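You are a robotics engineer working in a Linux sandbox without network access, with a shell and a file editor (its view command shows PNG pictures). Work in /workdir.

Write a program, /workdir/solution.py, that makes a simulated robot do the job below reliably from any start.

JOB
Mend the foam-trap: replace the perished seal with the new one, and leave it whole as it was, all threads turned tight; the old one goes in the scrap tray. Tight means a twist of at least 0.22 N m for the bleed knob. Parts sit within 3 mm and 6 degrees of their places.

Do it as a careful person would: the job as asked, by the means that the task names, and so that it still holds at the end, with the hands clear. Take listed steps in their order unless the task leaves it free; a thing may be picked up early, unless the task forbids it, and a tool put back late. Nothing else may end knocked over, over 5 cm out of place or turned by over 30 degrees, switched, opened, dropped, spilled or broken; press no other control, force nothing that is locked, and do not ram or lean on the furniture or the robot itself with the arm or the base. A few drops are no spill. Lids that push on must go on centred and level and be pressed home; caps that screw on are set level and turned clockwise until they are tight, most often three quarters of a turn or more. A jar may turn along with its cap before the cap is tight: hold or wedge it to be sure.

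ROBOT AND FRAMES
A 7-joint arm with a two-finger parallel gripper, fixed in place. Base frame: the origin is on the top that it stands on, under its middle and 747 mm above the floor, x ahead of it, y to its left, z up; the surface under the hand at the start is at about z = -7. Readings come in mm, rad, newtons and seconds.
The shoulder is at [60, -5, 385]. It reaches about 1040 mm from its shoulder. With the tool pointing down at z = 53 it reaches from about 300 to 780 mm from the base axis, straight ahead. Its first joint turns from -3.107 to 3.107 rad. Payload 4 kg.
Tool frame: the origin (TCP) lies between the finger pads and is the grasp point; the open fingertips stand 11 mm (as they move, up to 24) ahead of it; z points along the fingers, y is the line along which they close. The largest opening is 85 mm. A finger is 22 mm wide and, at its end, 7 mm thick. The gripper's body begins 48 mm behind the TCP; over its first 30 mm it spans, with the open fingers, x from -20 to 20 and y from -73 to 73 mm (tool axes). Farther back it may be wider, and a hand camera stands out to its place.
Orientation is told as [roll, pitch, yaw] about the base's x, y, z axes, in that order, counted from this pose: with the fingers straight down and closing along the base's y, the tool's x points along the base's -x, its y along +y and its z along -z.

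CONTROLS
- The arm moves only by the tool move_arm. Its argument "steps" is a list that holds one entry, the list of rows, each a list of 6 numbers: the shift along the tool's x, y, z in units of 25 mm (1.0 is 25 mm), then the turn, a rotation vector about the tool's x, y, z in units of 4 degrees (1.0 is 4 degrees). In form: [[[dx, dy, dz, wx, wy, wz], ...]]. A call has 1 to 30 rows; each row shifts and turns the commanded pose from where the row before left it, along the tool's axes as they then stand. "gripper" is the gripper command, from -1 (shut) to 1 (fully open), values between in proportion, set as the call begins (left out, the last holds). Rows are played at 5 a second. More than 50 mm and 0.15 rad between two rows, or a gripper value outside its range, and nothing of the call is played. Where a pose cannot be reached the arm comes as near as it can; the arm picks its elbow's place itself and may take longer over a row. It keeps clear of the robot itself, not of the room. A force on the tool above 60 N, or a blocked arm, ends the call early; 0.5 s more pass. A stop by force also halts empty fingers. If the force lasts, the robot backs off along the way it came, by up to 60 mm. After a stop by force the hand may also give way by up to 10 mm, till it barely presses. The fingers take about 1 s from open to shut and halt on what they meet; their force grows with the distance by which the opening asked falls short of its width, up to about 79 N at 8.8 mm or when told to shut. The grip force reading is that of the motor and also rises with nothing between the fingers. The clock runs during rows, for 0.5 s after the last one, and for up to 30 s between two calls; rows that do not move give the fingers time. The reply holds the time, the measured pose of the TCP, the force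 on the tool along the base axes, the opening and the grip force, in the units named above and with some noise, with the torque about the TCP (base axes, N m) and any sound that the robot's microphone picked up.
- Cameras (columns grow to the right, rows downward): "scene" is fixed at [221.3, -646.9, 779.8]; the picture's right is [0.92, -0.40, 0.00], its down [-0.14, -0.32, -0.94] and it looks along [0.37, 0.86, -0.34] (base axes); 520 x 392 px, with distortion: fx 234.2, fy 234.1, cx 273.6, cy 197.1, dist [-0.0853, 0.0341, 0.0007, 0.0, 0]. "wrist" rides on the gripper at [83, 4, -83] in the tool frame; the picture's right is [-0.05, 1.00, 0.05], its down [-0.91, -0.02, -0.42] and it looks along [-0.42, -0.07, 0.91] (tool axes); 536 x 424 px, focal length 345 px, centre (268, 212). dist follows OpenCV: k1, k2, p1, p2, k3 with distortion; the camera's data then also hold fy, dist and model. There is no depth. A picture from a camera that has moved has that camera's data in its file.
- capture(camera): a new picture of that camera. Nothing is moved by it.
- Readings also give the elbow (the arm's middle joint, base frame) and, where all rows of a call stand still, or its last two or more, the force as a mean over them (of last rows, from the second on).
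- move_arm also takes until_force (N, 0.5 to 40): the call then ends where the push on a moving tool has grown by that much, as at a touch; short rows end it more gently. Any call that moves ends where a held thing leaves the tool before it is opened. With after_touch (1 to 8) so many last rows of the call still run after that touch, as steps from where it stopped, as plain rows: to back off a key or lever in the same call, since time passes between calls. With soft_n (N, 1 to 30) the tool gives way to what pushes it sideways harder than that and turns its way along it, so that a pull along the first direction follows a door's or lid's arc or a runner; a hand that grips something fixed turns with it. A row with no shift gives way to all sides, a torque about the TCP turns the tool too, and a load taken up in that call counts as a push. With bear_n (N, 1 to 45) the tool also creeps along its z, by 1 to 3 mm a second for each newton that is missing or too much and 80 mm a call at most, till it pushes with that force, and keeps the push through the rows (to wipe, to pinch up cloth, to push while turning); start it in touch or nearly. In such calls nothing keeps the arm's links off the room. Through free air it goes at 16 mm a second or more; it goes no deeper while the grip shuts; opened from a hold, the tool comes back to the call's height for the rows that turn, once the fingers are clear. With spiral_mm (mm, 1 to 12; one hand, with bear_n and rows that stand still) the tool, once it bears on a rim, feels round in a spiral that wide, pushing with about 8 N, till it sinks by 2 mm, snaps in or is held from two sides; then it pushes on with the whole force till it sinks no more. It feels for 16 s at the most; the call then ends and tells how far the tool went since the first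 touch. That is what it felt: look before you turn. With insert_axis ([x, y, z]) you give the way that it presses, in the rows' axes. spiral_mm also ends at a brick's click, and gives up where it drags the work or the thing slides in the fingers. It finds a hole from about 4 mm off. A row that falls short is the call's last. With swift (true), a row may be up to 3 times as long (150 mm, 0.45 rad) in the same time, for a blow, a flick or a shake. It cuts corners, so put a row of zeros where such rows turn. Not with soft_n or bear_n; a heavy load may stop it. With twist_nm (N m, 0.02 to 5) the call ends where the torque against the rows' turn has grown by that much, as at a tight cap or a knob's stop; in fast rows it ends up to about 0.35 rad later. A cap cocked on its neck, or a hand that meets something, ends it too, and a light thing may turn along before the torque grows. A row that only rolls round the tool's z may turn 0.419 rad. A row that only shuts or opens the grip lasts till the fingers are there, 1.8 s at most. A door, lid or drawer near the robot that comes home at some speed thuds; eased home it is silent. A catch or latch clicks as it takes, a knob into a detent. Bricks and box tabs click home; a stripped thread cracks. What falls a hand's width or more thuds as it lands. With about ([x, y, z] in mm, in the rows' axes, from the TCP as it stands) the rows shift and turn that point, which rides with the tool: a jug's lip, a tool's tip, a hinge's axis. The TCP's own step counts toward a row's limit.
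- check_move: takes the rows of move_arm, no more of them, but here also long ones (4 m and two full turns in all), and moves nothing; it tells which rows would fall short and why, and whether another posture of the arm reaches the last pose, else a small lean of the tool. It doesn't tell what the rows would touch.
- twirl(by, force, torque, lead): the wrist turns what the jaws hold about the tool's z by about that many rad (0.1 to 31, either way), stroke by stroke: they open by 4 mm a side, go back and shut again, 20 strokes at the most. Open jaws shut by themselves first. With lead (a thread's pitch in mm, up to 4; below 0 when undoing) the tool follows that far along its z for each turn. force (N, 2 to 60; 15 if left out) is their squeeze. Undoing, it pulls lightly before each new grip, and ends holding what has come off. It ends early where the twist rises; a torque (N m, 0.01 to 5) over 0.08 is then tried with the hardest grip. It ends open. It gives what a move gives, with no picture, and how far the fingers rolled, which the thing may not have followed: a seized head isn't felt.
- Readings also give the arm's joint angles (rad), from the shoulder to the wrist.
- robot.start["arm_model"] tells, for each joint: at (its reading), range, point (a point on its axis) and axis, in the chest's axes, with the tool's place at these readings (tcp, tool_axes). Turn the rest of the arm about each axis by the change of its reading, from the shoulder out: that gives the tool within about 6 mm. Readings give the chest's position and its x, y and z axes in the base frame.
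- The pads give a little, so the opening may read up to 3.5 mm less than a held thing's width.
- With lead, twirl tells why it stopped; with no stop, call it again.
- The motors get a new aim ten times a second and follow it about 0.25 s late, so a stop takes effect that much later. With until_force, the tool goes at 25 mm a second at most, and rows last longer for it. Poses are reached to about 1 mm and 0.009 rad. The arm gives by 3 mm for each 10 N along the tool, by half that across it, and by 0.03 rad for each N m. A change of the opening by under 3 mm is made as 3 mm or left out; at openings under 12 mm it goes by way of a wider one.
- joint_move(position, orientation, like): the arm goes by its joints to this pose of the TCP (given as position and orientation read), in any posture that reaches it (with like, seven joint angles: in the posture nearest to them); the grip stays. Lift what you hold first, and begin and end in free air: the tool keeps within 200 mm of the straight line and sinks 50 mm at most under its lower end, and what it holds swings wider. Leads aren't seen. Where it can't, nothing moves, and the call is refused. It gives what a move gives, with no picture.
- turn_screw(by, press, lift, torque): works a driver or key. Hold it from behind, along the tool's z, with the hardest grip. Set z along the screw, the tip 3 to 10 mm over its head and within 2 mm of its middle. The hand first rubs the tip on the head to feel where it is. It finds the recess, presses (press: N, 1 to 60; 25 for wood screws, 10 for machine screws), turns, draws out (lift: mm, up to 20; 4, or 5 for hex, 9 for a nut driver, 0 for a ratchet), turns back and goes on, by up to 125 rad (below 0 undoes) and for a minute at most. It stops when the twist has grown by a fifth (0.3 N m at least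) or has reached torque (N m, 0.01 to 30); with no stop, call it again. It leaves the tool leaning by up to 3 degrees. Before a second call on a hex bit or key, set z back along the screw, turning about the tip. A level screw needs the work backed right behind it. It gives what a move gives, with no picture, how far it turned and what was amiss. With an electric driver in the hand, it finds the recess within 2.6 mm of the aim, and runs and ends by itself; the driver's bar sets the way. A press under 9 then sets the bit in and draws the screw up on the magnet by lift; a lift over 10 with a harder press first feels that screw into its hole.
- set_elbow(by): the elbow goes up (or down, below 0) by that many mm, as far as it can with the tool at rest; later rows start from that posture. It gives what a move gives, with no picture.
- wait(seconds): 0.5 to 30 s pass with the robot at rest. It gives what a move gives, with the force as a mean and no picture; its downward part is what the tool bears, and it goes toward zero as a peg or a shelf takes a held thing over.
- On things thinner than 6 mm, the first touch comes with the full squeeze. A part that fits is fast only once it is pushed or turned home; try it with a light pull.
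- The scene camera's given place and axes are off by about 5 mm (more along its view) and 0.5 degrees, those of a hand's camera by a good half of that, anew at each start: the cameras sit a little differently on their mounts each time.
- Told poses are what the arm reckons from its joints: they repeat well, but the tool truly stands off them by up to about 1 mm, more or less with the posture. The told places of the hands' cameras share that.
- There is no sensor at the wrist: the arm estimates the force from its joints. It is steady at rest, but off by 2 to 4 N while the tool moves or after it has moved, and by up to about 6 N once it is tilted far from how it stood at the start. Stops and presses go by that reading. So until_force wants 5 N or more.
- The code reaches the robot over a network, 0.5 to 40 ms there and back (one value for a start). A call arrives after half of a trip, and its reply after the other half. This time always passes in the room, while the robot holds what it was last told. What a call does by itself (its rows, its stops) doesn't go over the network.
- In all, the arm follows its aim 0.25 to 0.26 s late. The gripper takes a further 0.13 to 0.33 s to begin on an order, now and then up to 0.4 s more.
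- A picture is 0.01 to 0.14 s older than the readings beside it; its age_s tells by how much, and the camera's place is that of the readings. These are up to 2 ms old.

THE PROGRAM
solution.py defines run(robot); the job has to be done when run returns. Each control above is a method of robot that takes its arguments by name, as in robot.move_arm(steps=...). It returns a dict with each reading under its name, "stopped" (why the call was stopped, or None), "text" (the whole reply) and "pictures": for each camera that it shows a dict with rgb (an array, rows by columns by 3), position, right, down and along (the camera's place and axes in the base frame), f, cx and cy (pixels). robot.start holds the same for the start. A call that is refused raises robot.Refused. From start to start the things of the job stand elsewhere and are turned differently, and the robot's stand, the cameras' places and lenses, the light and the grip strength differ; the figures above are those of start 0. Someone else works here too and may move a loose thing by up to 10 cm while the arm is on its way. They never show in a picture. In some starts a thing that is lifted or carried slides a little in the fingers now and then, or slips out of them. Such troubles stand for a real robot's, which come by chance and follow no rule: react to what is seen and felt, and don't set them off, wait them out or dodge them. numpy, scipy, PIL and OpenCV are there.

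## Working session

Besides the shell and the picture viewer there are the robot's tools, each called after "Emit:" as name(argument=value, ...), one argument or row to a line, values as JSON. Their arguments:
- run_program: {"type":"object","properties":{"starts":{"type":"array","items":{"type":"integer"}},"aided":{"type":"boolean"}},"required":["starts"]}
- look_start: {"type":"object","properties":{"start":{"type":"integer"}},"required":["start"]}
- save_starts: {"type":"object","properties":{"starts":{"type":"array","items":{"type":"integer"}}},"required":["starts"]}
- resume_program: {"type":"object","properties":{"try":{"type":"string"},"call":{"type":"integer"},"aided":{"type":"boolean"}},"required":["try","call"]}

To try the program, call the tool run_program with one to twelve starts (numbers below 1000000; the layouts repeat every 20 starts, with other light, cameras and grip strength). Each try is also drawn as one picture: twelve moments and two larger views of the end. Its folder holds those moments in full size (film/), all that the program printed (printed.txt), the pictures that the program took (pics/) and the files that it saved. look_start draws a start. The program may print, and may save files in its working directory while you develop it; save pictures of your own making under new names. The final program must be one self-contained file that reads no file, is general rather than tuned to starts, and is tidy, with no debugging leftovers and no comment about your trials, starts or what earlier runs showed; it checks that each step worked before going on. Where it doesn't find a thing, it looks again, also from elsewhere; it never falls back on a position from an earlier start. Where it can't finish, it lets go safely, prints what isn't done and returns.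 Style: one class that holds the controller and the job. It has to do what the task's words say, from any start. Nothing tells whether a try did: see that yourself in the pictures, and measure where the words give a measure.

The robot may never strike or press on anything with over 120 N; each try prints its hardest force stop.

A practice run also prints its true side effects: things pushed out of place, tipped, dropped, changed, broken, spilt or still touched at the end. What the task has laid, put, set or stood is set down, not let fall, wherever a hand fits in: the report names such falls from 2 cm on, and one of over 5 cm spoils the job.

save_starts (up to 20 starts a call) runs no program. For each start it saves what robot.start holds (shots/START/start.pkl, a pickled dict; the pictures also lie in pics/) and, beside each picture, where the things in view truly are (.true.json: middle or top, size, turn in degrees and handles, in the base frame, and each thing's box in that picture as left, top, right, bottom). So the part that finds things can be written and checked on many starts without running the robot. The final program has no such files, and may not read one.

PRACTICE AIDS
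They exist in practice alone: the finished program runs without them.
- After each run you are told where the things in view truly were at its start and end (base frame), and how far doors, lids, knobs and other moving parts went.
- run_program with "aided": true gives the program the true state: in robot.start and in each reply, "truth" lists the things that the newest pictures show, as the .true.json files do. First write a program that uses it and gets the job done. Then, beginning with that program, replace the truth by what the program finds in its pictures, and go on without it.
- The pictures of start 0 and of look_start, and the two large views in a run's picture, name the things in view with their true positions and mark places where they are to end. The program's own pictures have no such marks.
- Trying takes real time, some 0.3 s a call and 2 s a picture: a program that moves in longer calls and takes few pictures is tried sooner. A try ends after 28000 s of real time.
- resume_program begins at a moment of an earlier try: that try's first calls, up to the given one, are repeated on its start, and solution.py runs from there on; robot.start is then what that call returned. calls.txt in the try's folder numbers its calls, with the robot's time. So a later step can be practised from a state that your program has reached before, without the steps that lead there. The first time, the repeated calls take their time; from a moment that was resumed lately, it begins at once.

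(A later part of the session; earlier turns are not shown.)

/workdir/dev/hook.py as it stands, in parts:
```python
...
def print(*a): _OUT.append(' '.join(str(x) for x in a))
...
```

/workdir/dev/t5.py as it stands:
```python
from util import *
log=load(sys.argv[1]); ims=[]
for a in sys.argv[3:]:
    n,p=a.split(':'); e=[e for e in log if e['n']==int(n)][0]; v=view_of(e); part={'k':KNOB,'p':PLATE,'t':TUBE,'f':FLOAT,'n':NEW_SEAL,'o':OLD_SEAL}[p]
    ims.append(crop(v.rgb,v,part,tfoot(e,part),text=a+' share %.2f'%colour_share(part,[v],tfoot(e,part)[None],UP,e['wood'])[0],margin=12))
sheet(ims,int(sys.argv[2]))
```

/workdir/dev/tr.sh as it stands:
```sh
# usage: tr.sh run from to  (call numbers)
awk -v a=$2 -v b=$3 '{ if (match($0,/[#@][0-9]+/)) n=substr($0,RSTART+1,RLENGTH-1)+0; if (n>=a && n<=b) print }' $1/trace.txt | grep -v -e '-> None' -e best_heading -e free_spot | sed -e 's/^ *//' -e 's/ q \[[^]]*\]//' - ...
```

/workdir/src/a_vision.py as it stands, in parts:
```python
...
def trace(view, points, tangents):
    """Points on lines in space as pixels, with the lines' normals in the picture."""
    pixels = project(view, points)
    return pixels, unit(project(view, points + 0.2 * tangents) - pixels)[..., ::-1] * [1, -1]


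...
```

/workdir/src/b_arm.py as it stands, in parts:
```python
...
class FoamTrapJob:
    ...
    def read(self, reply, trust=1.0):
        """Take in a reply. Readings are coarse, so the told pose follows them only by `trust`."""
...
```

```bash
cd /workdir; python dev/sum.py 015
```

```text
015_start22 [17 knob 0.40] [17 plate 0.38] <53 knob err[ 0.1 -2.2 -1.9] lean0.7 tilt0> <69 plate err[-0.8 -0.6 -1.2] lean-0.1 tilt0> SHORT106 [118 seal 0.44] <118 seal err[ 0.3 -0.8 -1.6] lean27.5 tilt0> [138 seal 0.35] <138 seal err[-0.3  0.7 -3.1] lean28.1 tilt0> [142 seal 0.42] <142 seal err[ 0.4  0.1 -3.1] lean27.9 tilt0> <154 seal err[ 0.1  0.8 -2.7] lean27.9 tilt1> [171 seal 0.40] <171 seal err[-0.2  0.5  0.4] lean29.8 tilt0> seal:10 float:1 tube:1 plate:1 <256 knob err[-1.2 -1.6 -2.1] lean1.0 tilt0> HEARD259:'thud'} [261 knob 0.09] 
  !!262 The bleed knob: it is not seen on its seat; trying again. [270 knob 0.40] SEARCH270 [274 knob 0.37] [278 knob 0.35] 
  !!281 The bleed knob: the fingers missed it; trying again. [289 knob 0.37] SEARCH289 [293 knob 0.32] [293 knob 0.32] [300 knob 0.38] SEARCH300 [304 knob 0.32] [304 knob 0.32] [311 knob 0.40] SEARCH311 [315 knob 0.33] [315 knob 0.33] [322 knob 0.32] [322 knob 0.15] [332 knob 0.30] [332 knob 0.14] 
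  !!332 FAILED the bleed knob is lost
015_start24 <54 knob err[-1.2  1.2 -0.4] lean1.7 tilt0> <113 seal err[-0.2  0.1  0. ] lean27.2 tilt0> seal:1 float:1 tube:1 plate:1 knob:1
015_start26 [7 knob 0.42] [7 plate 0.38] [11 plate 0.38] <55 knob err[-1.1  1.6 -2.1] lean0.7 tilt0> [70 plate 0.38] <70 plate err[ 0.8  1.3 -1.6] lean-0.6 tilt0> [98 float 0.12] <98 float err[-0.2 -0.6 -1.4] lean28.0 tilt0> [114 seal 0.38] <114 seal err[-1.1 -0.4 -4.7] lean28.1 tilt0> <117 seal err[-1.3  0.6 -4.7] lean28.0 tilt0> 
  !!117 The perished seal: it found no footing; trying again. <120 seal err[-0.3  0.6 -2.4] lean25.5 tilt0> [138 seal 0.30] <138 seal err[-0.8  0.6 -4.1] lean26.5 tilt0> <141 seal err[-0.3  0.4 -4.2] lean25.7 tilt1> [157 seal 0.43] <157 seal err[-0.2 -0.3 -3.1] lean25.4 tilt1> <162 seal err[-0.2 -1.3 -2.9] lean25.4 tilt2> 
  !!210 The new seal: it does not go down to its seat; trying again. <214 seal err[ 0.3  0.5 -3.2] lean25.3 tilt0> [217 seal 0.34] <217 seal err[-0.3  0.6 -0.6] lean29.4 tilt0> [232 seal 0.10] <232 seal err[-4.5 -3.2 -5.5] lean47.3 tilt2> <236 seal err[-0.7 -0.8 -7.2] lean47.3 tilt22> <253 seal err[-0.8 -0.5 -6.6] lean47.2 tilt22> 
  !!304 The new seal: it does not go down to its seat; trying again. [310 seal 0.30] <310 seal err[-0.9 -1.4 -3.7] lean25.6 tilt21> [327 seal 0.01] <327 seal err[-4.6 -2.7 -4.9] lean48.5 tilt2> <330 seal err[-1.  -0.5 -5.5] lean48.5 tilt22> <347 seal err[-0.8 -0.4 -5.6] lean48.5 tilt22> 
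  !!397 The new seal: it does not go down to its seat; trying again. [403 seal 0.12] <403 seal err[-1.7 -2.2 -3.6] lean27.2 tilt23> [420 seal 0.28] <420 seal err[-1.  -0.8 -4.1] lean26.8 tilt0> <424 seal err[-3.6 -2.5 -3.8] lean47.7 tilt1> [464 seal 0.11] <464 seal err[ 1.7  1.2 -2.2] lean29.6 tilt21> seal:71 <484 float err[-0.3  0.1 -1.4] lean27.6 tilt0> [489 float 0.22] <489 float err[ 1.2  0.4 -0.7] lean25.3 tilt0> float:2 tube:1 plate:1 <549 knob err[-1.1  2.  -0.9] lean0.7 tilt0> knob:4 [577 knob 0.36]
015_start28 [5 knob 0.32] [5 plate 0.33] [7 plate 0.39] <55 knob err[ 0.9  1.5 -1.2] lean1.3 tilt0> <113 seal err[-0.1  0.1 -2.7] lean26.4 tilt0> seal:1 [156 float 0.32] float:1 tube:1 plate:1 knob:1
```

```bash
cd /workdir; python dev/t5.py runs/015_start26 4 98:f 114:o 157:n 327:n; cp dev/t.png dev/t3.png; python dev/t5.py runs/015_start22 4 138:n 256:k 278:k 293:k; python -c "
import cv2,numpy as np; cv2.imwrite('dev/t.png',np.vstack([cv2.imread('dev/t3.png'),cv2.imread('dev/t.png')]))"; sh dev/tr.sh runs/015_start22 247 261; sh dev/tr.sh runs/015_start26 317 327;  grep '#106' runs/015_start22/trace.txt | cut -c1-400
```

```text
@247 likeliest (bleed knob,0.30) -> ([309.09 443.7 -9.71],0.49) TRUE [309. 444. -10.] tilt 0
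@247 fit_part (bleed knob) -> {foot=[308.88 443.68 -9.77] match=0.81} TRUE [309. 444. -10.] tilt 0
@247 spot (bleed knob,120) -> True TRUE [309. 444. -10.] tilt 0
#248 597.1 [308.9,443.1,45.3] F [-0.2,1.9,0.8] w 54.1 0.1 
#249 598.8 [308.9,443.4,18.2] F [0.1,1.7,-0.4] w 54.1 0.1 
#250 601.1 [308.0,443.4,18.5] F [0.6,1.3,-0.6] w 31.5 44.5 
@ HELD {part=bleed knob foot=[ 0.05 -0. 27.71] axis=[ 0. -0. -1.]} lean 0.1 base [307.98 443.52 -9.21] TRUE [309. 444. -10.] tilt 0
#251 602.0 [308.5,443.8,48.6] F [0.7,2.1,-1.9] w 31.5 44.0 
@251 route (0.71,0.00) -> (([365.17 348.15 203.7 ],0.92,0.00),([376.45 329.05 214.8 ],0.85,0.00),([383.97 316.32 218.87],0.80,0.00),([399.02 290.85 217.01],0.71,0.00)) 
#252 603.7 [363.4,347.7,204.2] F [-0.8,1.3,1.5] w 31.5 44.7 
#253 604.4 [376.2,328.9,214.7] F [-0.9,2.6,-0.2] w 31.5 44.0 
#254 605.1 [383.5,316.1,218.8] F [1.4,2.6,0.5] w 31.5 44.5 
#255 605.9 [398.2,291.4,217.0] F [1.0,3.1,0.6] w 31.5 43.8 
@256 fit_part (bleed knob) -> {foot=[398.32 291.63 188.9 ] axis=[ 0. -0. 1.] match=0.54} TRUE [398. 292. 189.] tilt 0
@256 fit_part (bleed knob) -> {foot=[396.82 290.37 186.9 ] axis=[0.02 0.01 1. ] match=0.79} TRUE [398. 292. 189.] tilt 0
@ HELD {part=bleed knob foot=[-1.66 -0. 30.1 ] axis=[ 0.02 0. -1. ]} lean 1.0 base [396.84 290.35 186.9 ] TRUE [398. 292. 189.] tilt 0
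@256 inspect_grip () -> True 
#257 607.0 [399.3,292.1,207.9] F [1.2,1.5,0.8] w 31.5 44.4 
#258 608.8 [399.7,292.0,202.4] F [0.0,2.0,3.3] w 31.5 44.4 STOP row 5
@258 slide_down (179.50) -> True 
#259 610.1 [399.7,292.0,202.4] F [0.2,2.2,2.9] w 54.5 0.3 EX {'heard': 'thud'}
#260 611.2 [399.8,291.3,242.9] F [0.5,3.1,-1.0] w 54.5 0.0 
@261 fit_part (bleed knob) -> {foot=[398.93 291.4 169.79] match=0.09} TRUE [563. 402. -5.] tilt 88
#317 589.4 [304.6,-507.7,59.2] F [0.1,0.6,0.0] w 56.0 0.0 
#318 590.1 [307.2,-505.5,60.0] F [0.4,0.4,0.9] w 56.0 0.1 
@319 likeliest (new seal,0.30) -> ([ 304.23 -508.77 -0.25],0.55) TRUE [ 304. -509. 0.] tilt 0
@319 fit_part (new seal) -> {foot=[ 304.2 -509.5 -0.19] match=0.70} TRUE [ 304. -509. 0.] tilt 0
@319 spot (new seal,120) -> True TRUE [ 304. -509. 0.] tilt 0
#320 591.0 [306.9,-504.6,47.1] F [-0.3,0.0,0.9] w 56.0 0.1 
#321 592.5 [306.9,-505.4,26.7] F [-0.2,0.6,1.6] w 56.0 0.0 
#322 594.5 [306.7,-505.4,26.8] F [-0.2,-0.5,0.8] w 31.9 44.8 
@ HELD {part=new seal foot=[-8.03 0. 26.12] axis=[ 0.47 0. -0.88]} lean 27.9 base [ 304.07 -509.9 -0.02] TRUE [ 304. -509. 0.] tilt 0
#323 595.7 [306.9,-505.4,56.8] F [0.7,0.3,0.6] w 32.5 32.4 
@323 route (0.64,0.49) -> (([ 209.42 -343.29 222.44],0.18,0.49),([ 199.67 -327.1 226.51],0.41,0.49),([ 189.92 -310.9 225.59],0.64,0.49)) 
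#324 600.3 [208.4,-344.0,222.7] F [-0.3,1.2,1.2] w 31.9 45.6 
#325 601.2 [199.0,-327.5,226.7] F [-0.2,0.6,1.1] w 31.9 44.8 
#326 602.1 [188.9,-310.7,225.6] F [0.0,0.6,1.7] w 31.9 44.7 
@327 fit_part (new seal) -> {foot=[ 193.15 -307.51 198.74] axis=[-0. -0. 1.] match=0.01} TRUE [ 192. -309. 200.] tilt 2
@327 fit_part (new seal) -> {foot=[ 187.42 -311.7 195.12] axis=[0.28 0.21 0.94] match=0.55} TRUE [ 192. -309. 200.] tilt 2
@ HELD {part=new seal foot=[-15.89 -0. 26.07] axis=[ 0.75 0. -0.66]} lean 48.5 base [ 187.45 -311.74 195.12] TRUE [ 192. -309. 200.] tilt 2
@327 inspect_grip () -> True 
    #106 move_arm 382.5 [425.8, 272.4, 225.2] F [0.3, 1.2, 0.7] Mz -0.13 w 55.7 0.1 q [1.698, 1.607, 2.072, 2.039, 1.735, -1.541, -3.058]  EX {'out of reach, approached as far as the arm can': 'row 20 (row 20: joint 7 at its end (1 is at the shoulder); short by 3.0 mm and 0.035 rad)'}
```

View /workdir/dev/t.png

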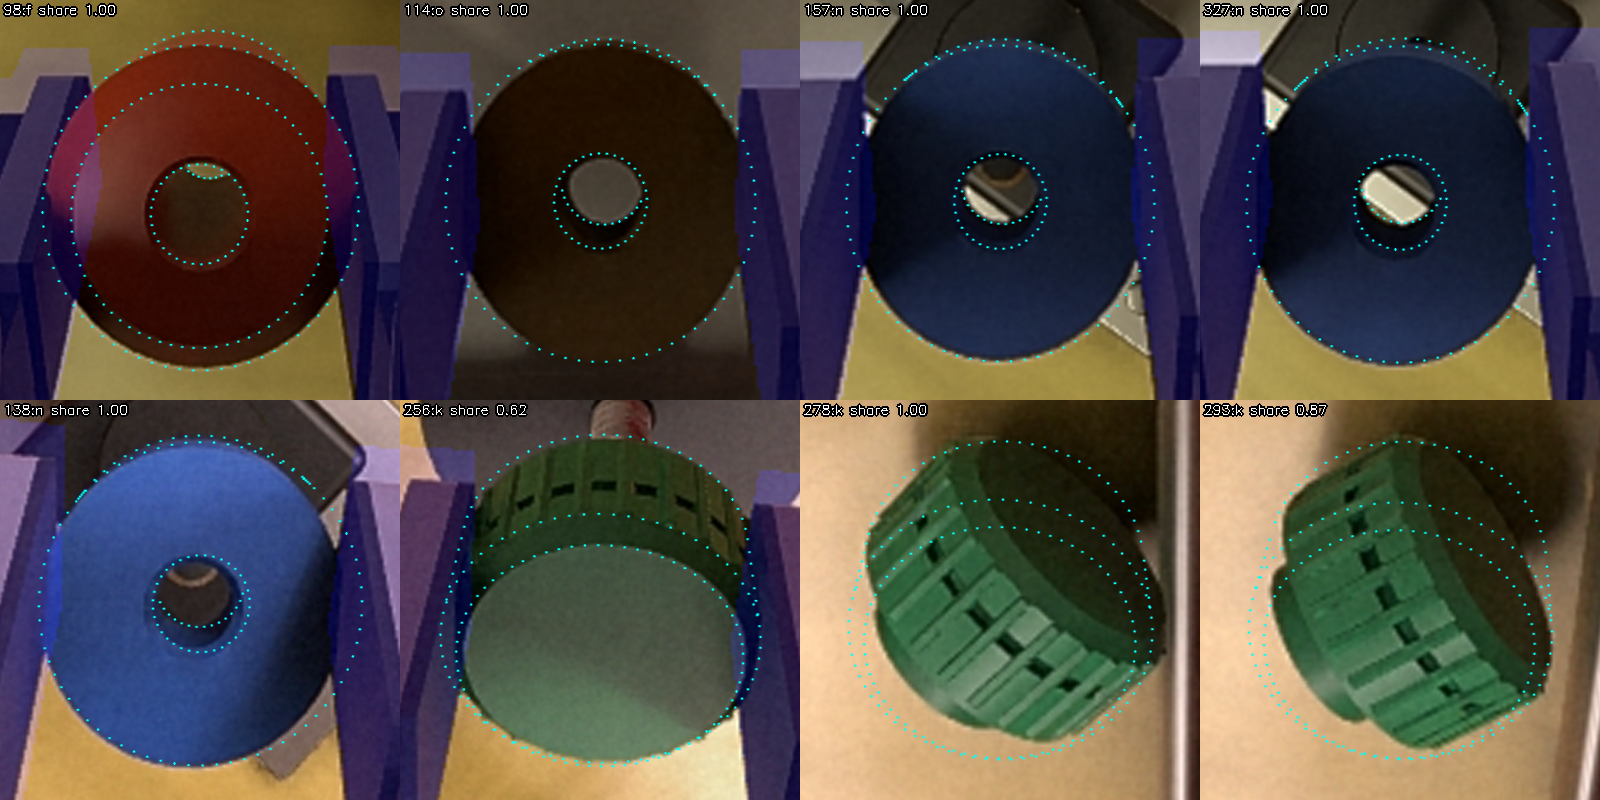

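```bash
cd /workdir; awk '{ if (match($0,/[#@][0-9]+/)) n=substr($0,RSTART+1,RLENGTH-1)+0; if (n>=88 && n<=112) print }' runs/015_start22/trace.txt | grep -e '#' -e route -e best_head | sed -e 's/F \[.*q \[/q [/' -e 's/^ *//' -e 's/move_arm//' | cut -c1-200; python - <<'E'
import re,glob,numpy as np
for f in sorted(glob.glob('runs/01[235]*/trace.txt')):
    Q=np.array([eval(m) for m in re.findall(r'move_arm.* q (\[.*?\])',open(f).read())])
    print(f[5:17],np.abs(Q).max(0).round(2), Q[:,1].min())
E
```

```text
@88 best_heading (float) -> -0.69  TRUE [398. 291.  60.] tilt 0
#89  345.6 [580.0, 261.6, 141.7] q [0.442, 0.915, -0.045, 1.311, 0.047, 0.92, -0.035]  
@89 route (-0.69,0.49) -> (([580.27 261.59 224.91],0.47,0.00),([392.8  296.11 224.91],-0.69,0.49)) 
#90  346.7 [580.4, 262.2, 225.4] q [0.44, 0.805, -0.051, 1.237, 0.044, 1.101, -0.033]  
#91  350.0 [391.9, 296.8, 223.9] q [1.492, 0.672, 0.663, 1.827, 0.134, 0.789, -1.728]  
#92  355.9 [392.7, 296.1, 92.4] q [1.429, 0.948, 0.578, 1.873, 0.047, 0.497, -1.78]  
#93  357.4 [392.7, 296.2, 92.6] q [1.431, 0.948, 0.578, 1.874, 0.047, 0.496, -1.78]  
#94  360.7 [391.8, 297.2, 227.5] q [1.499, 0.668, 0.675, 1.824, 0.126, 0.798, -1.714]  
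@94 best_heading (float) -> 2.07  TRUE [398. 291.  60.] tilt 0
@94 route (2.07,0.49) -> (([420.   277.39 221.74],-0.35,0.49),([576.23 169.18  96.64],1.61,0.49),([613.   143.71  58.38],2.07,0.49)) 
#95  361.9 [419.3, 278.6, 220.9] q [1.414, 0.585, 0.628, 2.002, 0.274, 0.499, -1.471]  
#96  366.0 [576.1, 168.4, 96.4] q [0.159, 0.956, 0.194, 1.59, 2.21, -0.848, -0.857]  
#97  367.6 [613.7, 142.9, 58.8] q [0.122, 1.187, 0.216, 1.133, 2.452, -1.183, -0.709]  
#99  369.2 [613.0, 143.9, 35.4] q [0.122, 1.227, 0.215, 1.124, 2.44, -1.157, -0.691]  
#100  371.7 [613.6, 144.3, 22.8] q [0.113, 1.251, 0.197, 1.108, 2.449, -1.141, -0.695] STOP stopped in row 10: the force on the tool changed by as much as was asked; the commanded pose now lies on the
#101  373.0 [612.6, 143.6, 22.7] q [0.112, 1.257, 0.197, 1.101, 2.45, -1.152, -0.698]  
#102  374.3 [613.1, 144.2, 78.7] q [0.126, 1.157, 0.223, 1.129, 2.461, -1.22, -0.73]  
@103 best_heading (perished seal) -> -0.69  TRUE [398. 291.  48.] tilt 0
#104  375.6 [613.2, 144.2, 78.8] q [0.126, 1.157, 0.222, 1.129, 2.461, -1.222, -0.73]  
@104 route (-0.69,0.49) -> (([613.15 144.07 225.1 ],2.07,0.49),([395.03 294.26 225.1 ],-0.69,0.49)) 
#105  376.9 [612.5, 144.5, 225.3] q [0.138, 0.942, 0.253, 1.084, 2.517, -1.449, -0.859]  
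#106  382.5 [425.8, 272.4, 225.2] q [1.698, 1.607, 2.072, 2.039, 1.735, -1.541, -3.058]  EX {'out of reach, approached as far as the arm can': 'row 20 (row 20: joint 7 at its end (1 is at the shoulder
#107  384.6 [426.7, 272.1, 379.2] q [1.655, 1.326, 2.279, 1.803, 1.995, -1.677, -3.063]  
#108 joint_move 404.2 [427.3, 272.2, 419.4] q [0.627, 0.36, -0.01, 1.372, 0.002, 1.414, 0.002]  
@108 route (-0.69,0.49) -> (([395.03 294.26 419.4 ],-0.69,0.49),([395.03 294.26 225.1 ],-0.69,0.49)) 
#109  407.9 [394.5, 294.6, 419.7] q [1.164, 0.347, 0.166, 1.508, 0.442, 1.375, -1.81]  
#110  409.5 [394.7, 293.8, 225.3] q [1.178, 0.599, 0.19, 1.82, 0.51, 0.867, -2.072]  
#111  413.2 [394.9, 293.8, 147.4] q [1.201, 0.757, 0.229, 1.868, 0.543, 0.677, -2.175]  
#112  416.7 [394.5, 294.2, 74.6] q [1.232, 0.927, 0.274, 1.869, 0.557, 0.52, -2.257]  
012_start21/ [1.56 1.38 1.25 2.4  1.1  1.83 2.88] -0.012
012_start24/ [2.52 1.25 1.43 2.26 1.25 1.82 3.  ] 0.045
013_start21/ [1.55 1.8  2.19 2.53 2.16 1.81 2.87] 0.155
013_start22/ [1.48 1.18 1.18 1.92 0.86 1.75 2.91] 0.202
013_start25/ [1.19 1.31 1.42 2.23 2.21 1.47 2.97] 0.094
015_start22/ [1.7  1.64 2.28 2.3  2.52 1.94 3.06] 0.129
015_start24/ [2.54 1.25 1.42 2.26 0.93 1.46 3.  ] 0.044
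015_start26/ [2.57 1.48 1.43 2.53 3.08 1.46 3.06] 0.086
015_start28/ [2.5  1.37 1.48 2.19 0.95 1.47 3.01] 0.099
```

```bash
cd /workdir; cat > dev/elb.py <<'E'
import re,glob,sys,numpy as np
for f in sorted(sum([glob.glob('runs/%s*/trace.txt'%a) for a in sys.argv[1:]],[])):
    o=[]; prev=-9; mx=0
    for n,p,q in re.findall(r'#(\d+) \w+ [\d.]+ (\[.*?\]).* q (\[.*?\])',open(f).read()):
        p=eval(p); q=eval(q); az=np.arctan2(p[1],p[0]-60); lat=421*np.sin(q[1])*np.sin(q[0]-az); z=385+421*np.cos(q[1]); n=int(n); mx=max(mx,abs(lat))
        if abs(lat)>300 or q[5]<0.2 or z<400:
            if n>prev+6: o.append('\n  #%d r%.0f z%.0f lat%.0f ez%.0f %s'%(n,np.hypot(p[1],p[0]-60),p[2],lat,z,np.round(q,1)))
            prev=n
    print(f[5:17],'maxlat %.0f'%mx,*o[:5])
E
python dev/elb.py 013 015
```

```text
013_start21/ maxlat 359 
  #56 r394 z36 lat-37 ez651 [ 0.5  0.9 -0.1  2.1  0.4  0.2  0.4] 
  #97 r378 z123 lat-309 ez415 [-0.3  1.5 -1.5  2.5  2.1  1.5 -1.7] 
  #110 r438 z230 lat-349 ez432 [ 0.   1.5 -1.8  1.7  1.1  1.4  0.9] 
  #245 r375 z104 lat-276 ez367 [-0.2  1.6 -1.5  2.5  2.1  1.7 -1.9] 
  #300 r394 z63 lat-291 ez390 [-0.2  1.6 -1.5  2.   1.6  1.5 -0.4]
013_start22/ maxlat 272
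013_start25/ maxlat 338 
  #16 r334 z208 lat-315 ez631 [-0.5  0.9 -1.2  2.1  0.5  0.8  1.3] 
  #56 r383 z30 lat-10 ez651 [ 0.1  0.9 -0.   2.1  0.2  0.1 -0.2] 
  #122 r461 z53 lat97 ez620 [ 0.6  1.  -0.1  1.8 -2.2 -0.7  0.6] 
  #149 r379 z214 lat-317 ez602 [-0.5  1.  -1.3  1.9  0.6  1.   1.3] 
  #238 r383 z18 lat-31 ez636 [ 0.   0.9 -0.1  2.1  0.5  0.2 -0.5]
015_start22/ maxlat 367 
  #96 r543 z96 lat-54 ez628 [ 0.2  1.   0.2  1.6  2.2 -0.8 -0.9] 
  #116 r725 z66 lat-217 ez385 [ 0.1  1.6 -1.3  0.9  1.1  1.   0.8]
015_start24/ maxlat 296
015_start26/ maxlat 384 
  #72 r390 z23 lat-10 ez641 [-1.7  0.9 -0.   2.   0.1  0.2 -0.5] 
  #93 r337 z102 lat-312 ez571 [-2.2  1.1 -1.   2.   0.6  0.7  1.5] 
  #107 r337 z157 lat-304 ez609 [-2.2  1.  -1.1  2.   0.5  0.8  1.5] 
  #119 r378 z65 lat-202 ez625 [-2.6  1.  -0.4  2.4  0.2 -0.5  0.9] 
  #146 r546 z64 lat301 ez447 [-0.4  1.4  1.2  1.4 -0.9  1.1 -1.3]
015_start28/ maxlat 352 
  #16 r340 z220 lat-301 ez647 [-2.5  0.9 -1.2  2.   0.5  0.8  1.3] 
  #106 r341 z233 lat333 ez605 [-0.1  1.   1.5  2.  -0.6  1.1 -1.3] 
  #127 r363 z223 lat318 ez621 [-0.3  1.   1.4  2.  -0.5  1.  -1.3] 
  #147 r367 z233 lat-303 ez625 [-2.5  1.  -1.3  1.9  0.5  1.   1.4]
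```

```bash
cd /workdir && ls && ls src dev runs && wc -l src/*.py && cat src/a_vision.py
```

```text
dev
pics
runs
shots
solution.py
src
start0
dev:
base.py
build.sh
cam.py
ed.py
elb.py
exp1.py
hook.py
m_scene0.png
m_scene1.png
m_wrist0.png
m_wrist1.png
main1.py
main2.py
mont.py
moves.py
prof.py
snap.py
sum.py
t.png
t1.py
t2.png
t2.py
t3.png
t3.py
t4.py
t5.py
t6.py
t7.py
t8.py
tile.py
tr.sh
util.py

runs:
002_start19
003_start19
004_start0
005_start0
006_start0
007_start0
008_start0
009_start18
009_start4
010_start21
010_start22
010_start24
010_start25
010_start26
010_start28
010_start30
010_start32
010_start35
010_start39
011_start24
012_start21
012_start24
013_start21
013_start22
013_start25
014_start21
015_start22
015_start24
015_start26
015_start28

src:
a_vision.py
b_arm.py
c_job.py
  409 src/a_vision.py
  213 src/b_arm.py
  371 src/c_job.py
  993 total
"""Mend the foam-trap: strip it, scrap the perished seal, and build it up again on the new one.

Lengths are in mm, in the base frame unless they are said to be in the tool's. A part's place is
told by its foot (the middle of its lower face) and its axis. A heading is the direction in which
the hand's camera stands from the fingers; a lean tips the hand away from that direction.
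"""
from types import SimpleNamespace as Record

import cv2
import numpy as np
from scipy import ndimage
from scipy.spatial.transform import Rotation

UP = np.array([0.0, 0.0, 1.0])
FINGERS_DOWN = np.diag([-1.0, 1.0, -1.0])
SHOULDER = np.array([60.0, 0.0, 385.0])
UPPER_ARM, FOREARM, HAND = 421.0, 314.0, 310.0
HALF_FINGER = 11.0

ROD_TOP = 184.0                       # over the table
THREAD = Record(pitch=1.25, length=7.5)
BODY = [(95.0, 10.0), (65.0, 50.0), (4.0, ROD_TOP)]    # the trap's fixed part as (radius, height)
TIGHT = 0.5                           # N m; well over the 0.22 asked, as the arm feels twist coarsely
SQUEEZE = 6.5                         # the jaws are asked for this much less than a part's width
LEAN = np.radians(28)                 # lets the rod pass between the gripper and its camera
TRAY = Record(length=130.0, width=100.0, height=25.0, floor=4.0)
CLUTTER_HEIGHT = 270.0                # allowed for whatever else stands on the table
CELL, MAP_REACH = 4.0, 600.0          # the map of the table round the trap

# seat: the foot's height over the table in the whole trap.
# lean, hold, inset: the grip; the fingers' lowest corner is `hold` over the foot and `inset`
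#   behind the axis.
# rims: circular edges as (radius, height, face: 1 upper or -1 lower, lies on the outer wall).
KNOB = Record(name="bleed knob", radius=16.0, height=22.0, seat=172.0, colour="green",
              lean=0.0, hold=4.0, inset=11.0,
              rims=[(16, 5, -1, True), (16, 19.7, 1, True), (14.1, 22, 1, False)])
PLATE = Record(name="top plate", radius=28.0, height=18.0, seat=154.0, colour="black",
               lean=0.0, hold=3.0, inset=11.0,
               rims=[(28, 6, -1, True), (28, 18, 1, True), (4.3, 18, 1, False)])
TUBE = Record(name="sight tube", radius=25.5, height=110.0, seat=50.0, colour="clear",
              lean=0.0, hold=78.0, inset=11.0,
              rims=[(25.5, 0, -1, True), (25.5, 110, 1, True),
                    (22.2, 0, -1, False), (22.2, 110, 1, False)])
FLOAT = Record(name="float", radius=18.0, height=42.0, seat=70.0, colour="red",
               lean=LEAN, hold=8.0, inset=7.0,
               rims=[(18, 4, -1, True), (18, 38, 1, True), (14, 42, 1, False),
                     (14, 0, -1, False), (5.3, 42, 1, False), (5.3, 0, -1, False)])
NEW_SEAL = Record(name="new seal", radius=17.0, height=12.0, seat=58.0, colour="blue",
                  lean=LEAN, hold=1.0, inset=4.0,
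                  rims=[(17, 0, -1, True), (17, 12, 1, True),
                        (5.1, 12, 1, False), (5.1, 0, -1, False)])
OLD_SEAL = Record(**{**vars(NEW_SEAL), "name": "perished seal", "colour": "brown"})


# ---------------------------------------------------------------- geometry

def wrap(angle):
    return (angle + np.pi) % (2 * np.pi) - np.pi


def norm(v):
    return np.linalg.norm(v, axis=-1)


def unit(v):
    return v / np.maximum(norm(v), 1e-9)[..., None]


def level(heading):
    return np.array([np.cos(heading), np.sin(heading), 0.0])


def at_height(point, z):
    return np.array([point[0], point[1], z])


def apart(a, b):
    """The distance between points as seen from above."""
    return norm((a - b)[..., :2])


def azimuth(point):
    return np.arctan2(point[1] - SHOULDER[1], point[0] - SHOULDER[0])


def attitude(heading, lean=0.0):
    """The tool's axes, as columns."""
    return Rotation.from_euler("xyz", [0, lean, heading + np.pi]).as_matrix() @ FINGERS_DOWN


def fingertip(opening):
    """How far the fingertips stand ahead of the TCP; their links swing on an arc."""
    return np.sqrt(57.15 ** 2 - (opening / 2 - 5.5) ** 2) - 32.6


def circle(middle, radius, count=8):
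    return middle + radius * np.array([level(angle) for angle in np.arange(count) * 2 * np.pi / count])


def grid(middle, reach, step, along=(1, 0, 0), across=(0, 1, 0)):
    """A square of points; the first index runs `along`, the second `across`."""
    ticks = np.arange(-round(reach / step), round(reach / step) + 1) * step
    return middle + ticks[:, None, None] * np.array(along) + ticks[None, :, None] * np.array(across)


# ---------------------------------------------------------------- pictures

def make_view(picture):
    """A picture as a pinhole camera, with its chroma and the strength of its edges."""
    rgb = np.asarray(picture["rgb"], np.float32)
    focal = np.array([picture["f"], picture.get("fy", picture["f"])], float)
    centre = np.array([picture["cx"], picture["cy"]], float) - 0.5
    if picture.get("dist") is not None:
        lens = np.array([[focal[0], 0, centre[0]], [0, focal[1], centre[1]], [0, 0, 1]])
        rgb = cv2.undistort(rgb, lens, np.asarray(picture["dist"], float))
    soft = np.log(cv2.GaussianBlur(rgb, (0, 0), 1.2) + 12)
    chroma = np.dstack([soft[..., 0] - soft[..., 1], soft[..., 1] - soft[..., 2]])
    light = np.sqrt(cv2.GaussianBlur(rgb.mean(2), (0, 0), 0.8) + 12) / 6
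    layers = np.dstack([light, chroma])
    du, dv = (cv2.Scharr(layers, -1, *order) / 32 for order in ((1, 0), (0, 1)))
    return Record(place=np.array(picture["position"], float), focal=focal, centre=centre,
                  axes=np.array([picture[k] for k in ("right", "down", "along")], float),
                  chroma=chroma, light=light, open=np.ones(rgb.shape[:2], np.float32),
                  edges=np.dstack([(du * du).sum(2), (du * dv).sum(2), (dv * dv).sum(2)]))


def project(view, points):
    local = (points - view.place) @ view.axes.T
    return view.centre + view.focal * local[..., :2] / np.maximum(local[..., 2:], 1.0)


def sight(view, pixel, z):
    """The point at height z that a pixel shows."""
    ray = np.append((np.asarray(pixel) - view.centre) / view.focal, 1.0) @ view.axes
    return view.place + ray * (z - view.place[2]) / min(ray[2], -1e-3)


def sample(image, pixels):
    """An image's values at an array of pixels; zero outside it."""
    flat = np.clip(pixels, -9, 9999).astype(np.float32).reshape(-1, pixels.shape[-2], 2)
    values = cv2.remap(np.asarray(image, np.float32), flat, None, cv2.INTER_LINEAR)
    return values.reshape(pixels.shape[:-1] + image.shape[2:])


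def edge_strength(view, pixels, normals):
    """How sharply the picture changes across a line, and how sharply in all."""
    uu, uv, vv = np.moveaxis(sample(view.edges, pixels), -1, 0)
    nu, nv = normals[..., 0], normals[..., 1]
    return np.sqrt(np.abs(uu * nu * nu + 2 * uv * nu * nv + vv * nv * nv)), np.sqrt(uu + vv)


def trace(view, points, tangents):
    """Points on lines in space as pixels, with the lines' normals in the picture."""
    pixels = project(view, points)
    return pixels, unit(project(view, points + 0.2 * tangents) - pixels)[..., ::-1] * [1, -1]


def edge_score(view, points, tangents, visible=True):
    """Per outline: the summed evidence for its edges, and the number of its points in view."""
    pixels, normals = trace(view, points, tangents)
    across, total = edge_strength(view, pixels, normals)
    along = np.sqrt(np.abs(total ** 2 - across ** 2))
    weight = visible * sample(view.open, pixels)
    return (weight * np.maximum(across - 2 * along, 0) / (total + 0.02)).sum(-1), weight.sum(-1)


def colour_mask(view, colour, wood=None):
    """The pixels that have a part's colour, or the table's, whose chroma is `wood`."""
    red, yellow = view.chroma[..., 0], view.chroma[..., 1]
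    if colour == "green":
        return (red < -0.15) & (yellow > 0.1)
    if colour == "blue":
        return (red < 0.0) & (yellow < -0.1) & (red + yellow < -0.35)
    depth = view.chroma @ wood / (wood @ wood)
    hue = wrap(np.arctan2(yellow, red) - np.arctan2(wood[1], wood[0]))
    bare = (depth > 0.62) & (depth < 1.7) & (np.abs(hue) < 0.22)
    if colour == "wood":
        return bare
    if colour == "red":
        return red > max(0.45, wood[0] + 0.17)
    if colour == "brown":
        return (red > 0.15) & (red < 0.75) & (yellow > 0.0)
    if colour == "black":
        return (norm(view.chroma) < 0.5) & ~bare
    return (depth > 0.45) & (np.abs(hue) < 0.45)


def outline(part, feet, axis, eye, count=36):
    """Points on a part's rims and flanks for each foot, their tangents, and which the eye sees."""
    feet = np.asarray(feet)[..., None, :]
    first = unit(np.cross(axis, np.eye(3)[np.argmin(np.abs(axis))]))
    lines = []
    for radius, height, face, outer in part.rims:
        angles = np.linspace(0, 2 * np.pi, count if radius > 8 else count // 2, endpoint=False)
        spokes = np.outer(np.cos(angles), first) + np.outer(np.sin(angles), np.cross(axis, first))
        points = feet + height * axis + radius * spokes
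        rays = eye - points
        rise = rays @ axis
        visible = face * rise > 0
        if outer:
            visible |= (rays * spokes).sum(-1) > 0
        elif radius < 8:
            drift = (rays - rise[..., None] * axis) * (part.height / (np.abs(rise) + 1e-6))[..., None]
            visible |= norm(radius * spokes + drift) < radius - 0.5
        lines.append((points, np.cross(axis, spokes), visible | (part.colour == "clear")))
    (radius, low, *_), (_, high, *_) = part.rims[:2]
    side = np.cross(axis, eye - feet)
    cosine = np.minimum(radius / (norm(side) + 1e-6), 1.0)[..., None]
    heights = np.linspace(low, high, 2 + max(2, round(count * (high - low) / 180)))[1:-1, None]
    for sign in (-1, 1):
        spoke = cosine * np.cross(unit(side), axis) + sign * np.sqrt(1 - cosine ** 2) * unit(side)
        lines.append((feet + radius * spoke + heights * axis, axis, cosine[..., 0] < 0.7))
    return (np.concatenate([p for p, _, _ in lines], -2),
            np.concatenate([np.broadcast_to(t, p.shape) for p, t, _ in lines], -2),
            np.concatenate([np.broadcast_to(v, p.shape[:-1]) for p, _, v in lines], -1))


def colour_share(part, views, feet, axis, wood):
    """For each foot: how much of a part there would show the part's colour."""
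    points = circle(np.asarray(feet)[..., None, :] + 0.7 * part.height * axis, 0.65 * part.radius)
    hits, seen = 0.0, 1e-3
    for view in views:
        pixels = project(view, points)
        hits = hits + sample(colour_mask(view, part.colour, wood) * view.open, pixels).sum(-1)
        seen = seen + sample(view.open, pixels).sum(-1)
    return hits / seen


def likeliest(part, views, feet, axis, wood, least_share=0.3):
    """The foot, out of many, at which colour and edges speak most for the part; and its score."""
    feet = feet.reshape(-1, 3)
    best = (feet[0], 0.0)
    for batch in np.array_split(feet, 1 + len(feet) // 4000):
        share = colour_share(part, views, batch, axis, wood)
        batch, share = batch[share >= least_share], share[share >= least_share]
        if len(batch):
            evidence, seen = np.sum(
                [edge_score(v, *outline(part, batch, axis, v.place, 24)) for v in views], 0)
            score = evidence / (seen + 15) * (0.5 + 0.5 * share)
            if score.max() > best[1]:
                best = (batch[score.argmax()], score.max())
    return best


def edge_offsets(view, pixels, normals, reach):
    """How far along each normal the nearest clear edge lies, and whether there is one."""
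    steps = np.arange(-reach - 0.5, reach + 0.75, 0.5)
    across, total = edge_strength(view, pixels[:, None] + steps[:, None] * normals[:, None],
                                  normals[:, None])
    before, here, after = across[:, :-2], across[:, 1:-1], across[:, 2:]
    peaks = (here >= before) & (here > after) & (here > 0.85 * total[:, 1:-1]) & (here > 0.012)
    merit = peaks * np.sqrt(here) * np.exp(-(steps[1:-1] / reach) ** 2)
    pick = np.arange(len(pixels)), merit.argmax(1)
    bend = np.maximum(2 * here[pick] - before[pick] - after[pick], 1e-9)
    return steps[1:-1][pick[1]] + np.clip(0.25 * (after[pick] - before[pick]) / bend, -1, 1), peaks[pick]


def fit_part(part, views, foot, axis, freedoms):
    """Pull a part's outline onto the pictures' edges.

    Each freedom is a shift and a turn (six numbers) as large as the doubt about it. `match` in
    the result is the share of the visible outline that ends on an edge.
    """
    freedoms = np.array(freedoms, float)

    def pose(amounts):
        change = amounts @ freedoms
        new_axis = Rotation.from_rotvec(change[3:]).apply(axis)
        return foot + change[:3] + part.height * (axis - new_axis), new_axis

    amounts = np.zeros(len(freedoms))
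    for reach in (5, 4, 3, 2.5, 2, 2, 2):
        now, now_axis = pose(amounts)
        slopes, gaps, founds = [], [], []
        for view in views:
            points, tangents, visible = outline(part, now, now_axis, view.place, 72)
            pixels, normals = trace(view, points, tangents)
            gap, found = edge_offsets(view, pixels, normals, reach)
            levers = points - now - part.height * now_axis
            moves = freedoms[:, None, :3] + np.cross(freedoms[:, None, 3:], levers)
            slope = 100 * ((project(view, points + moves / 100) - pixels) * normals).sum(-1).T
            visible = visible & (sample(view.open, pixels) > 0.9)
            slopes.append(slope[visible]), gaps.append(gap[visible]), founds.append(found[visible])
        slope, gap, found = (np.concatenate(x) for x in (slopes, gaps, founds))
        weighted = slope.T * found / (1 + (gap / (0.3 * reach)) ** 2) / 4
        amounts += np.linalg.solve(weighted @ slope + np.eye(len(amounts)), weighted @ gap - amounts)
    now, now_axis = pose(amounts)
    return Record(foot=now, axis=now_axis, match=(found & (np.abs(gap) < 1.0)).sum() / (len(gap) + 10))


def shifts(x, y, z):
    return np.diag([x, y, z, 0, 0, 0])[:3]


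def hide(view, corners):
    """Leave the pixels that show a convex body out of a view."""
    cv2.fillConvexPoly(view.open, cv2.convexHull(project(view, corners).round().astype(np.int32)), 0)


def hide_fingers(view, position, axes, opening):
    pad, tip = opening / 2, fingertip(opening)
    pieces = [[(12, pad + y, tip + z) for y in (-0.3, 9) for z in (1, -39)],
              [(9, pad + 5, tip - 2), (9, pad + 16, tip - 2), (9, pad + 18, tip - 45), (9, pad + 5, tip - 45)],
              [(15, pad + 2, tip - 35), (15, pad + 34, tip - 38), (20, pad + 48, -62),
               (21, pad + 3, tip - 43), (21, 4, -72)]]
    for side in (-1, 1):
        for piece in pieces:
            corners = np.array([(sign * x, side * y, z) for x, y, z in piece for sign in (-1, 1)])
            hide(view, position + corners @ axes.T)


def without_green(view):
    """A view less the knob, which hides some of the top plate."""
    green = cv2.dilate(colour_mask(view, "green").astype(np.uint8), np.ones((5, 5)))
    return Record(**{**vars(view), "open": view.open * (1 - green)})


def knob_guesses(view):
    """(merit, place) for each green spot that could be the knob on top of the trap."""
    _, _, stats, middles = cv2.connectedComponentsWithStats(colour_mask(view, "green").astype(np.uint8))
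    guesses = []
    for area, pixel in zip(stats[1:, cv2.CC_STAT_AREA], middles[1:]):
        place = sight(view, pixel, KNOB.seat + 8)
        size = np.sqrt(area) * ((place - view.place) @ view.axes[2]) / view.focal[0]
        if 12 < size < 60 and 230 < apart(place, SHOULDER) < 760:
            below = np.array([at_height(place, z) for z in range(60, 120, 5)])
            redness = sample(view.chroma @ [1.0, -1.0], project(view, below)).max()
            guesses.append((np.clip(redness, 0, 0.5) - 2 * abs(np.log(size / 30)), place))
    return guesses


def solve_mount(sightings, height, doubt):
    """The foot that all sightings agree on, and the camera's shift and turn that make them agree."""
    rows = [np.diag([0, 0, 1 / doubt] + [1 / 3.0] * 3 + [1 / 0.005] * 3)]
    values = [rows[0][2] * height]
    for s in sightings:
        along = np.outer(unit(s.ray), unit(s.ray))
        weight = (np.eye(3) - along) / 0.4 + along / (0.6 * (norm(s.ray) / 150) ** 2)
        rows.append(weight @ np.hstack([np.eye(3), -s.axes, np.cross(s.ray, s.axes.T).T]))
        values.append(weight @ s.foot)
    return np.split(np.linalg.lstsq(np.vstack(rows), np.concatenate(values), rcond=None)[0], 3)


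def table_chroma(views, trap):
    """The table's colour, taken from a ring round the trap."""
    ring = grid(trap, 260, 10)
    ring = ring[(apart(ring, trap) > 110) & (apart(ring, trap) < 260)]
    values = [sample(v.chroma, project(v, ring))[sample(v.open, project(v, ring)) > 0.9] for v in views]
    return np.median(np.concatenate(values), 0)


def bare_votes(views, points, wood):
    """For each point: in how many views it shows bare table, and in how many it shows at all."""
    pixels = [project(view, points) for view in views]
    bare = sum(sample(colour_mask(v, "wood", wood) * v.open, p) for v, p in zip(views, pixels))
    return bare, sum(sample(v.open, p) for v, p in zip(views, pixels))


def clutter_map(views, cells, wood):
    """The cells that no view shows as table, or that some view shows as a sharp foreign edge."""
    clutter = bare_votes(views, cells, wood)[0] < 0.5
    for view in views:
        sharp = ndimage.maximum_filter(view.edges[..., 0] + view.edges[..., 2], 9) > 0.04 ** 2
        clutter |= sample((sharp & ~colour_mask(view, "wood", wood)) * view.open, project(view, cells)) > 0.5
    return clutter


def tray_gap(points, middle, turn):
    """How far points lie outside the tray's rim as seen from above; below zero inside it."""
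    local = np.abs((points - middle) @ np.array([level(turn), level(turn + np.pi / 2)]).T)
    return (local - [TRAY.length / 2, TRAY.width / 2]).max(-1)


def tray_rim(turn):
    """Points on the straight stretches of the tray's rim, from its middle, with their tangents."""
    points, tangents = [], []
    for quarter, (out, run) in enumerate([(TRAY.length, TRAY.width), (TRAY.width, TRAY.length)] * 2):
        normal, tangent = level(turn + quarter * np.pi / 2), level(turn + (quarter + 1) * np.pi / 2)
        points += [normal * (out / 2 - 1) + tangent * run * t for t in np.linspace(-0.4, 0.4, 12)]
        tangents += [tangent] * 12
    return np.array(points), np.array(tangents)


def find_tray(views, near, reach, trap, wood):
    """The tray as a patch of its size that is not table, set exactly by its rim's edges."""
    points = grid(at_height(near, trap[2] + TRAY.height), reach + 90, CELL)
    bare, seen = bare_votes(views, points - 8 * UP, wood)
    foreign = ((seen - 2 * bare) / np.maximum(seen, 1)).astype(np.float32)
    allowed = (apart(points, trap) > 95) & (apart(points, near) <= reach)
    patches = []
    for turn in np.radians(np.arange(0, 180, 10)):
        gap = tray_gap(grid(np.zeros(3), 104, CELL), np.zeros(3), turn)
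        inside, around = gap < -2, (gap > 6) & (gap < 20)
        kernel = inside / inside.sum() - around / around.sum()
        patches.append(cv2.filter2D(foreign, -1, kernel / 2, borderType=cv2.BORDER_CONSTANT))
    merit = np.max(patches, 0)
    best = Record(middle=near, turn=0.0, score=0.0)
    for _ in range(3):
        peak = np.unravel_index((merit * allowed).argmax(), merit.shape)
        middles = grid(points[peak], 15, 1.5).reshape(-1, 1, 3)
        for turn in np.radians(np.arange(0, 180, 2)):
            rim, tangents = tray_rim(turn)
            evidence, count = np.sum([edge_score(v, middles + rim, tangents) for v in views], 0)
            score = evidence / (count + 10) * min(2 * merit[peak], 1.0)
            if score.max() > best.score:
                best = Record(middle=at_height(middles[score.argmax(), 0], trap[2]), turn=turn,
                              score=score.max())
        allowed &= apart(points, points[peak]) > 40
    return best
```

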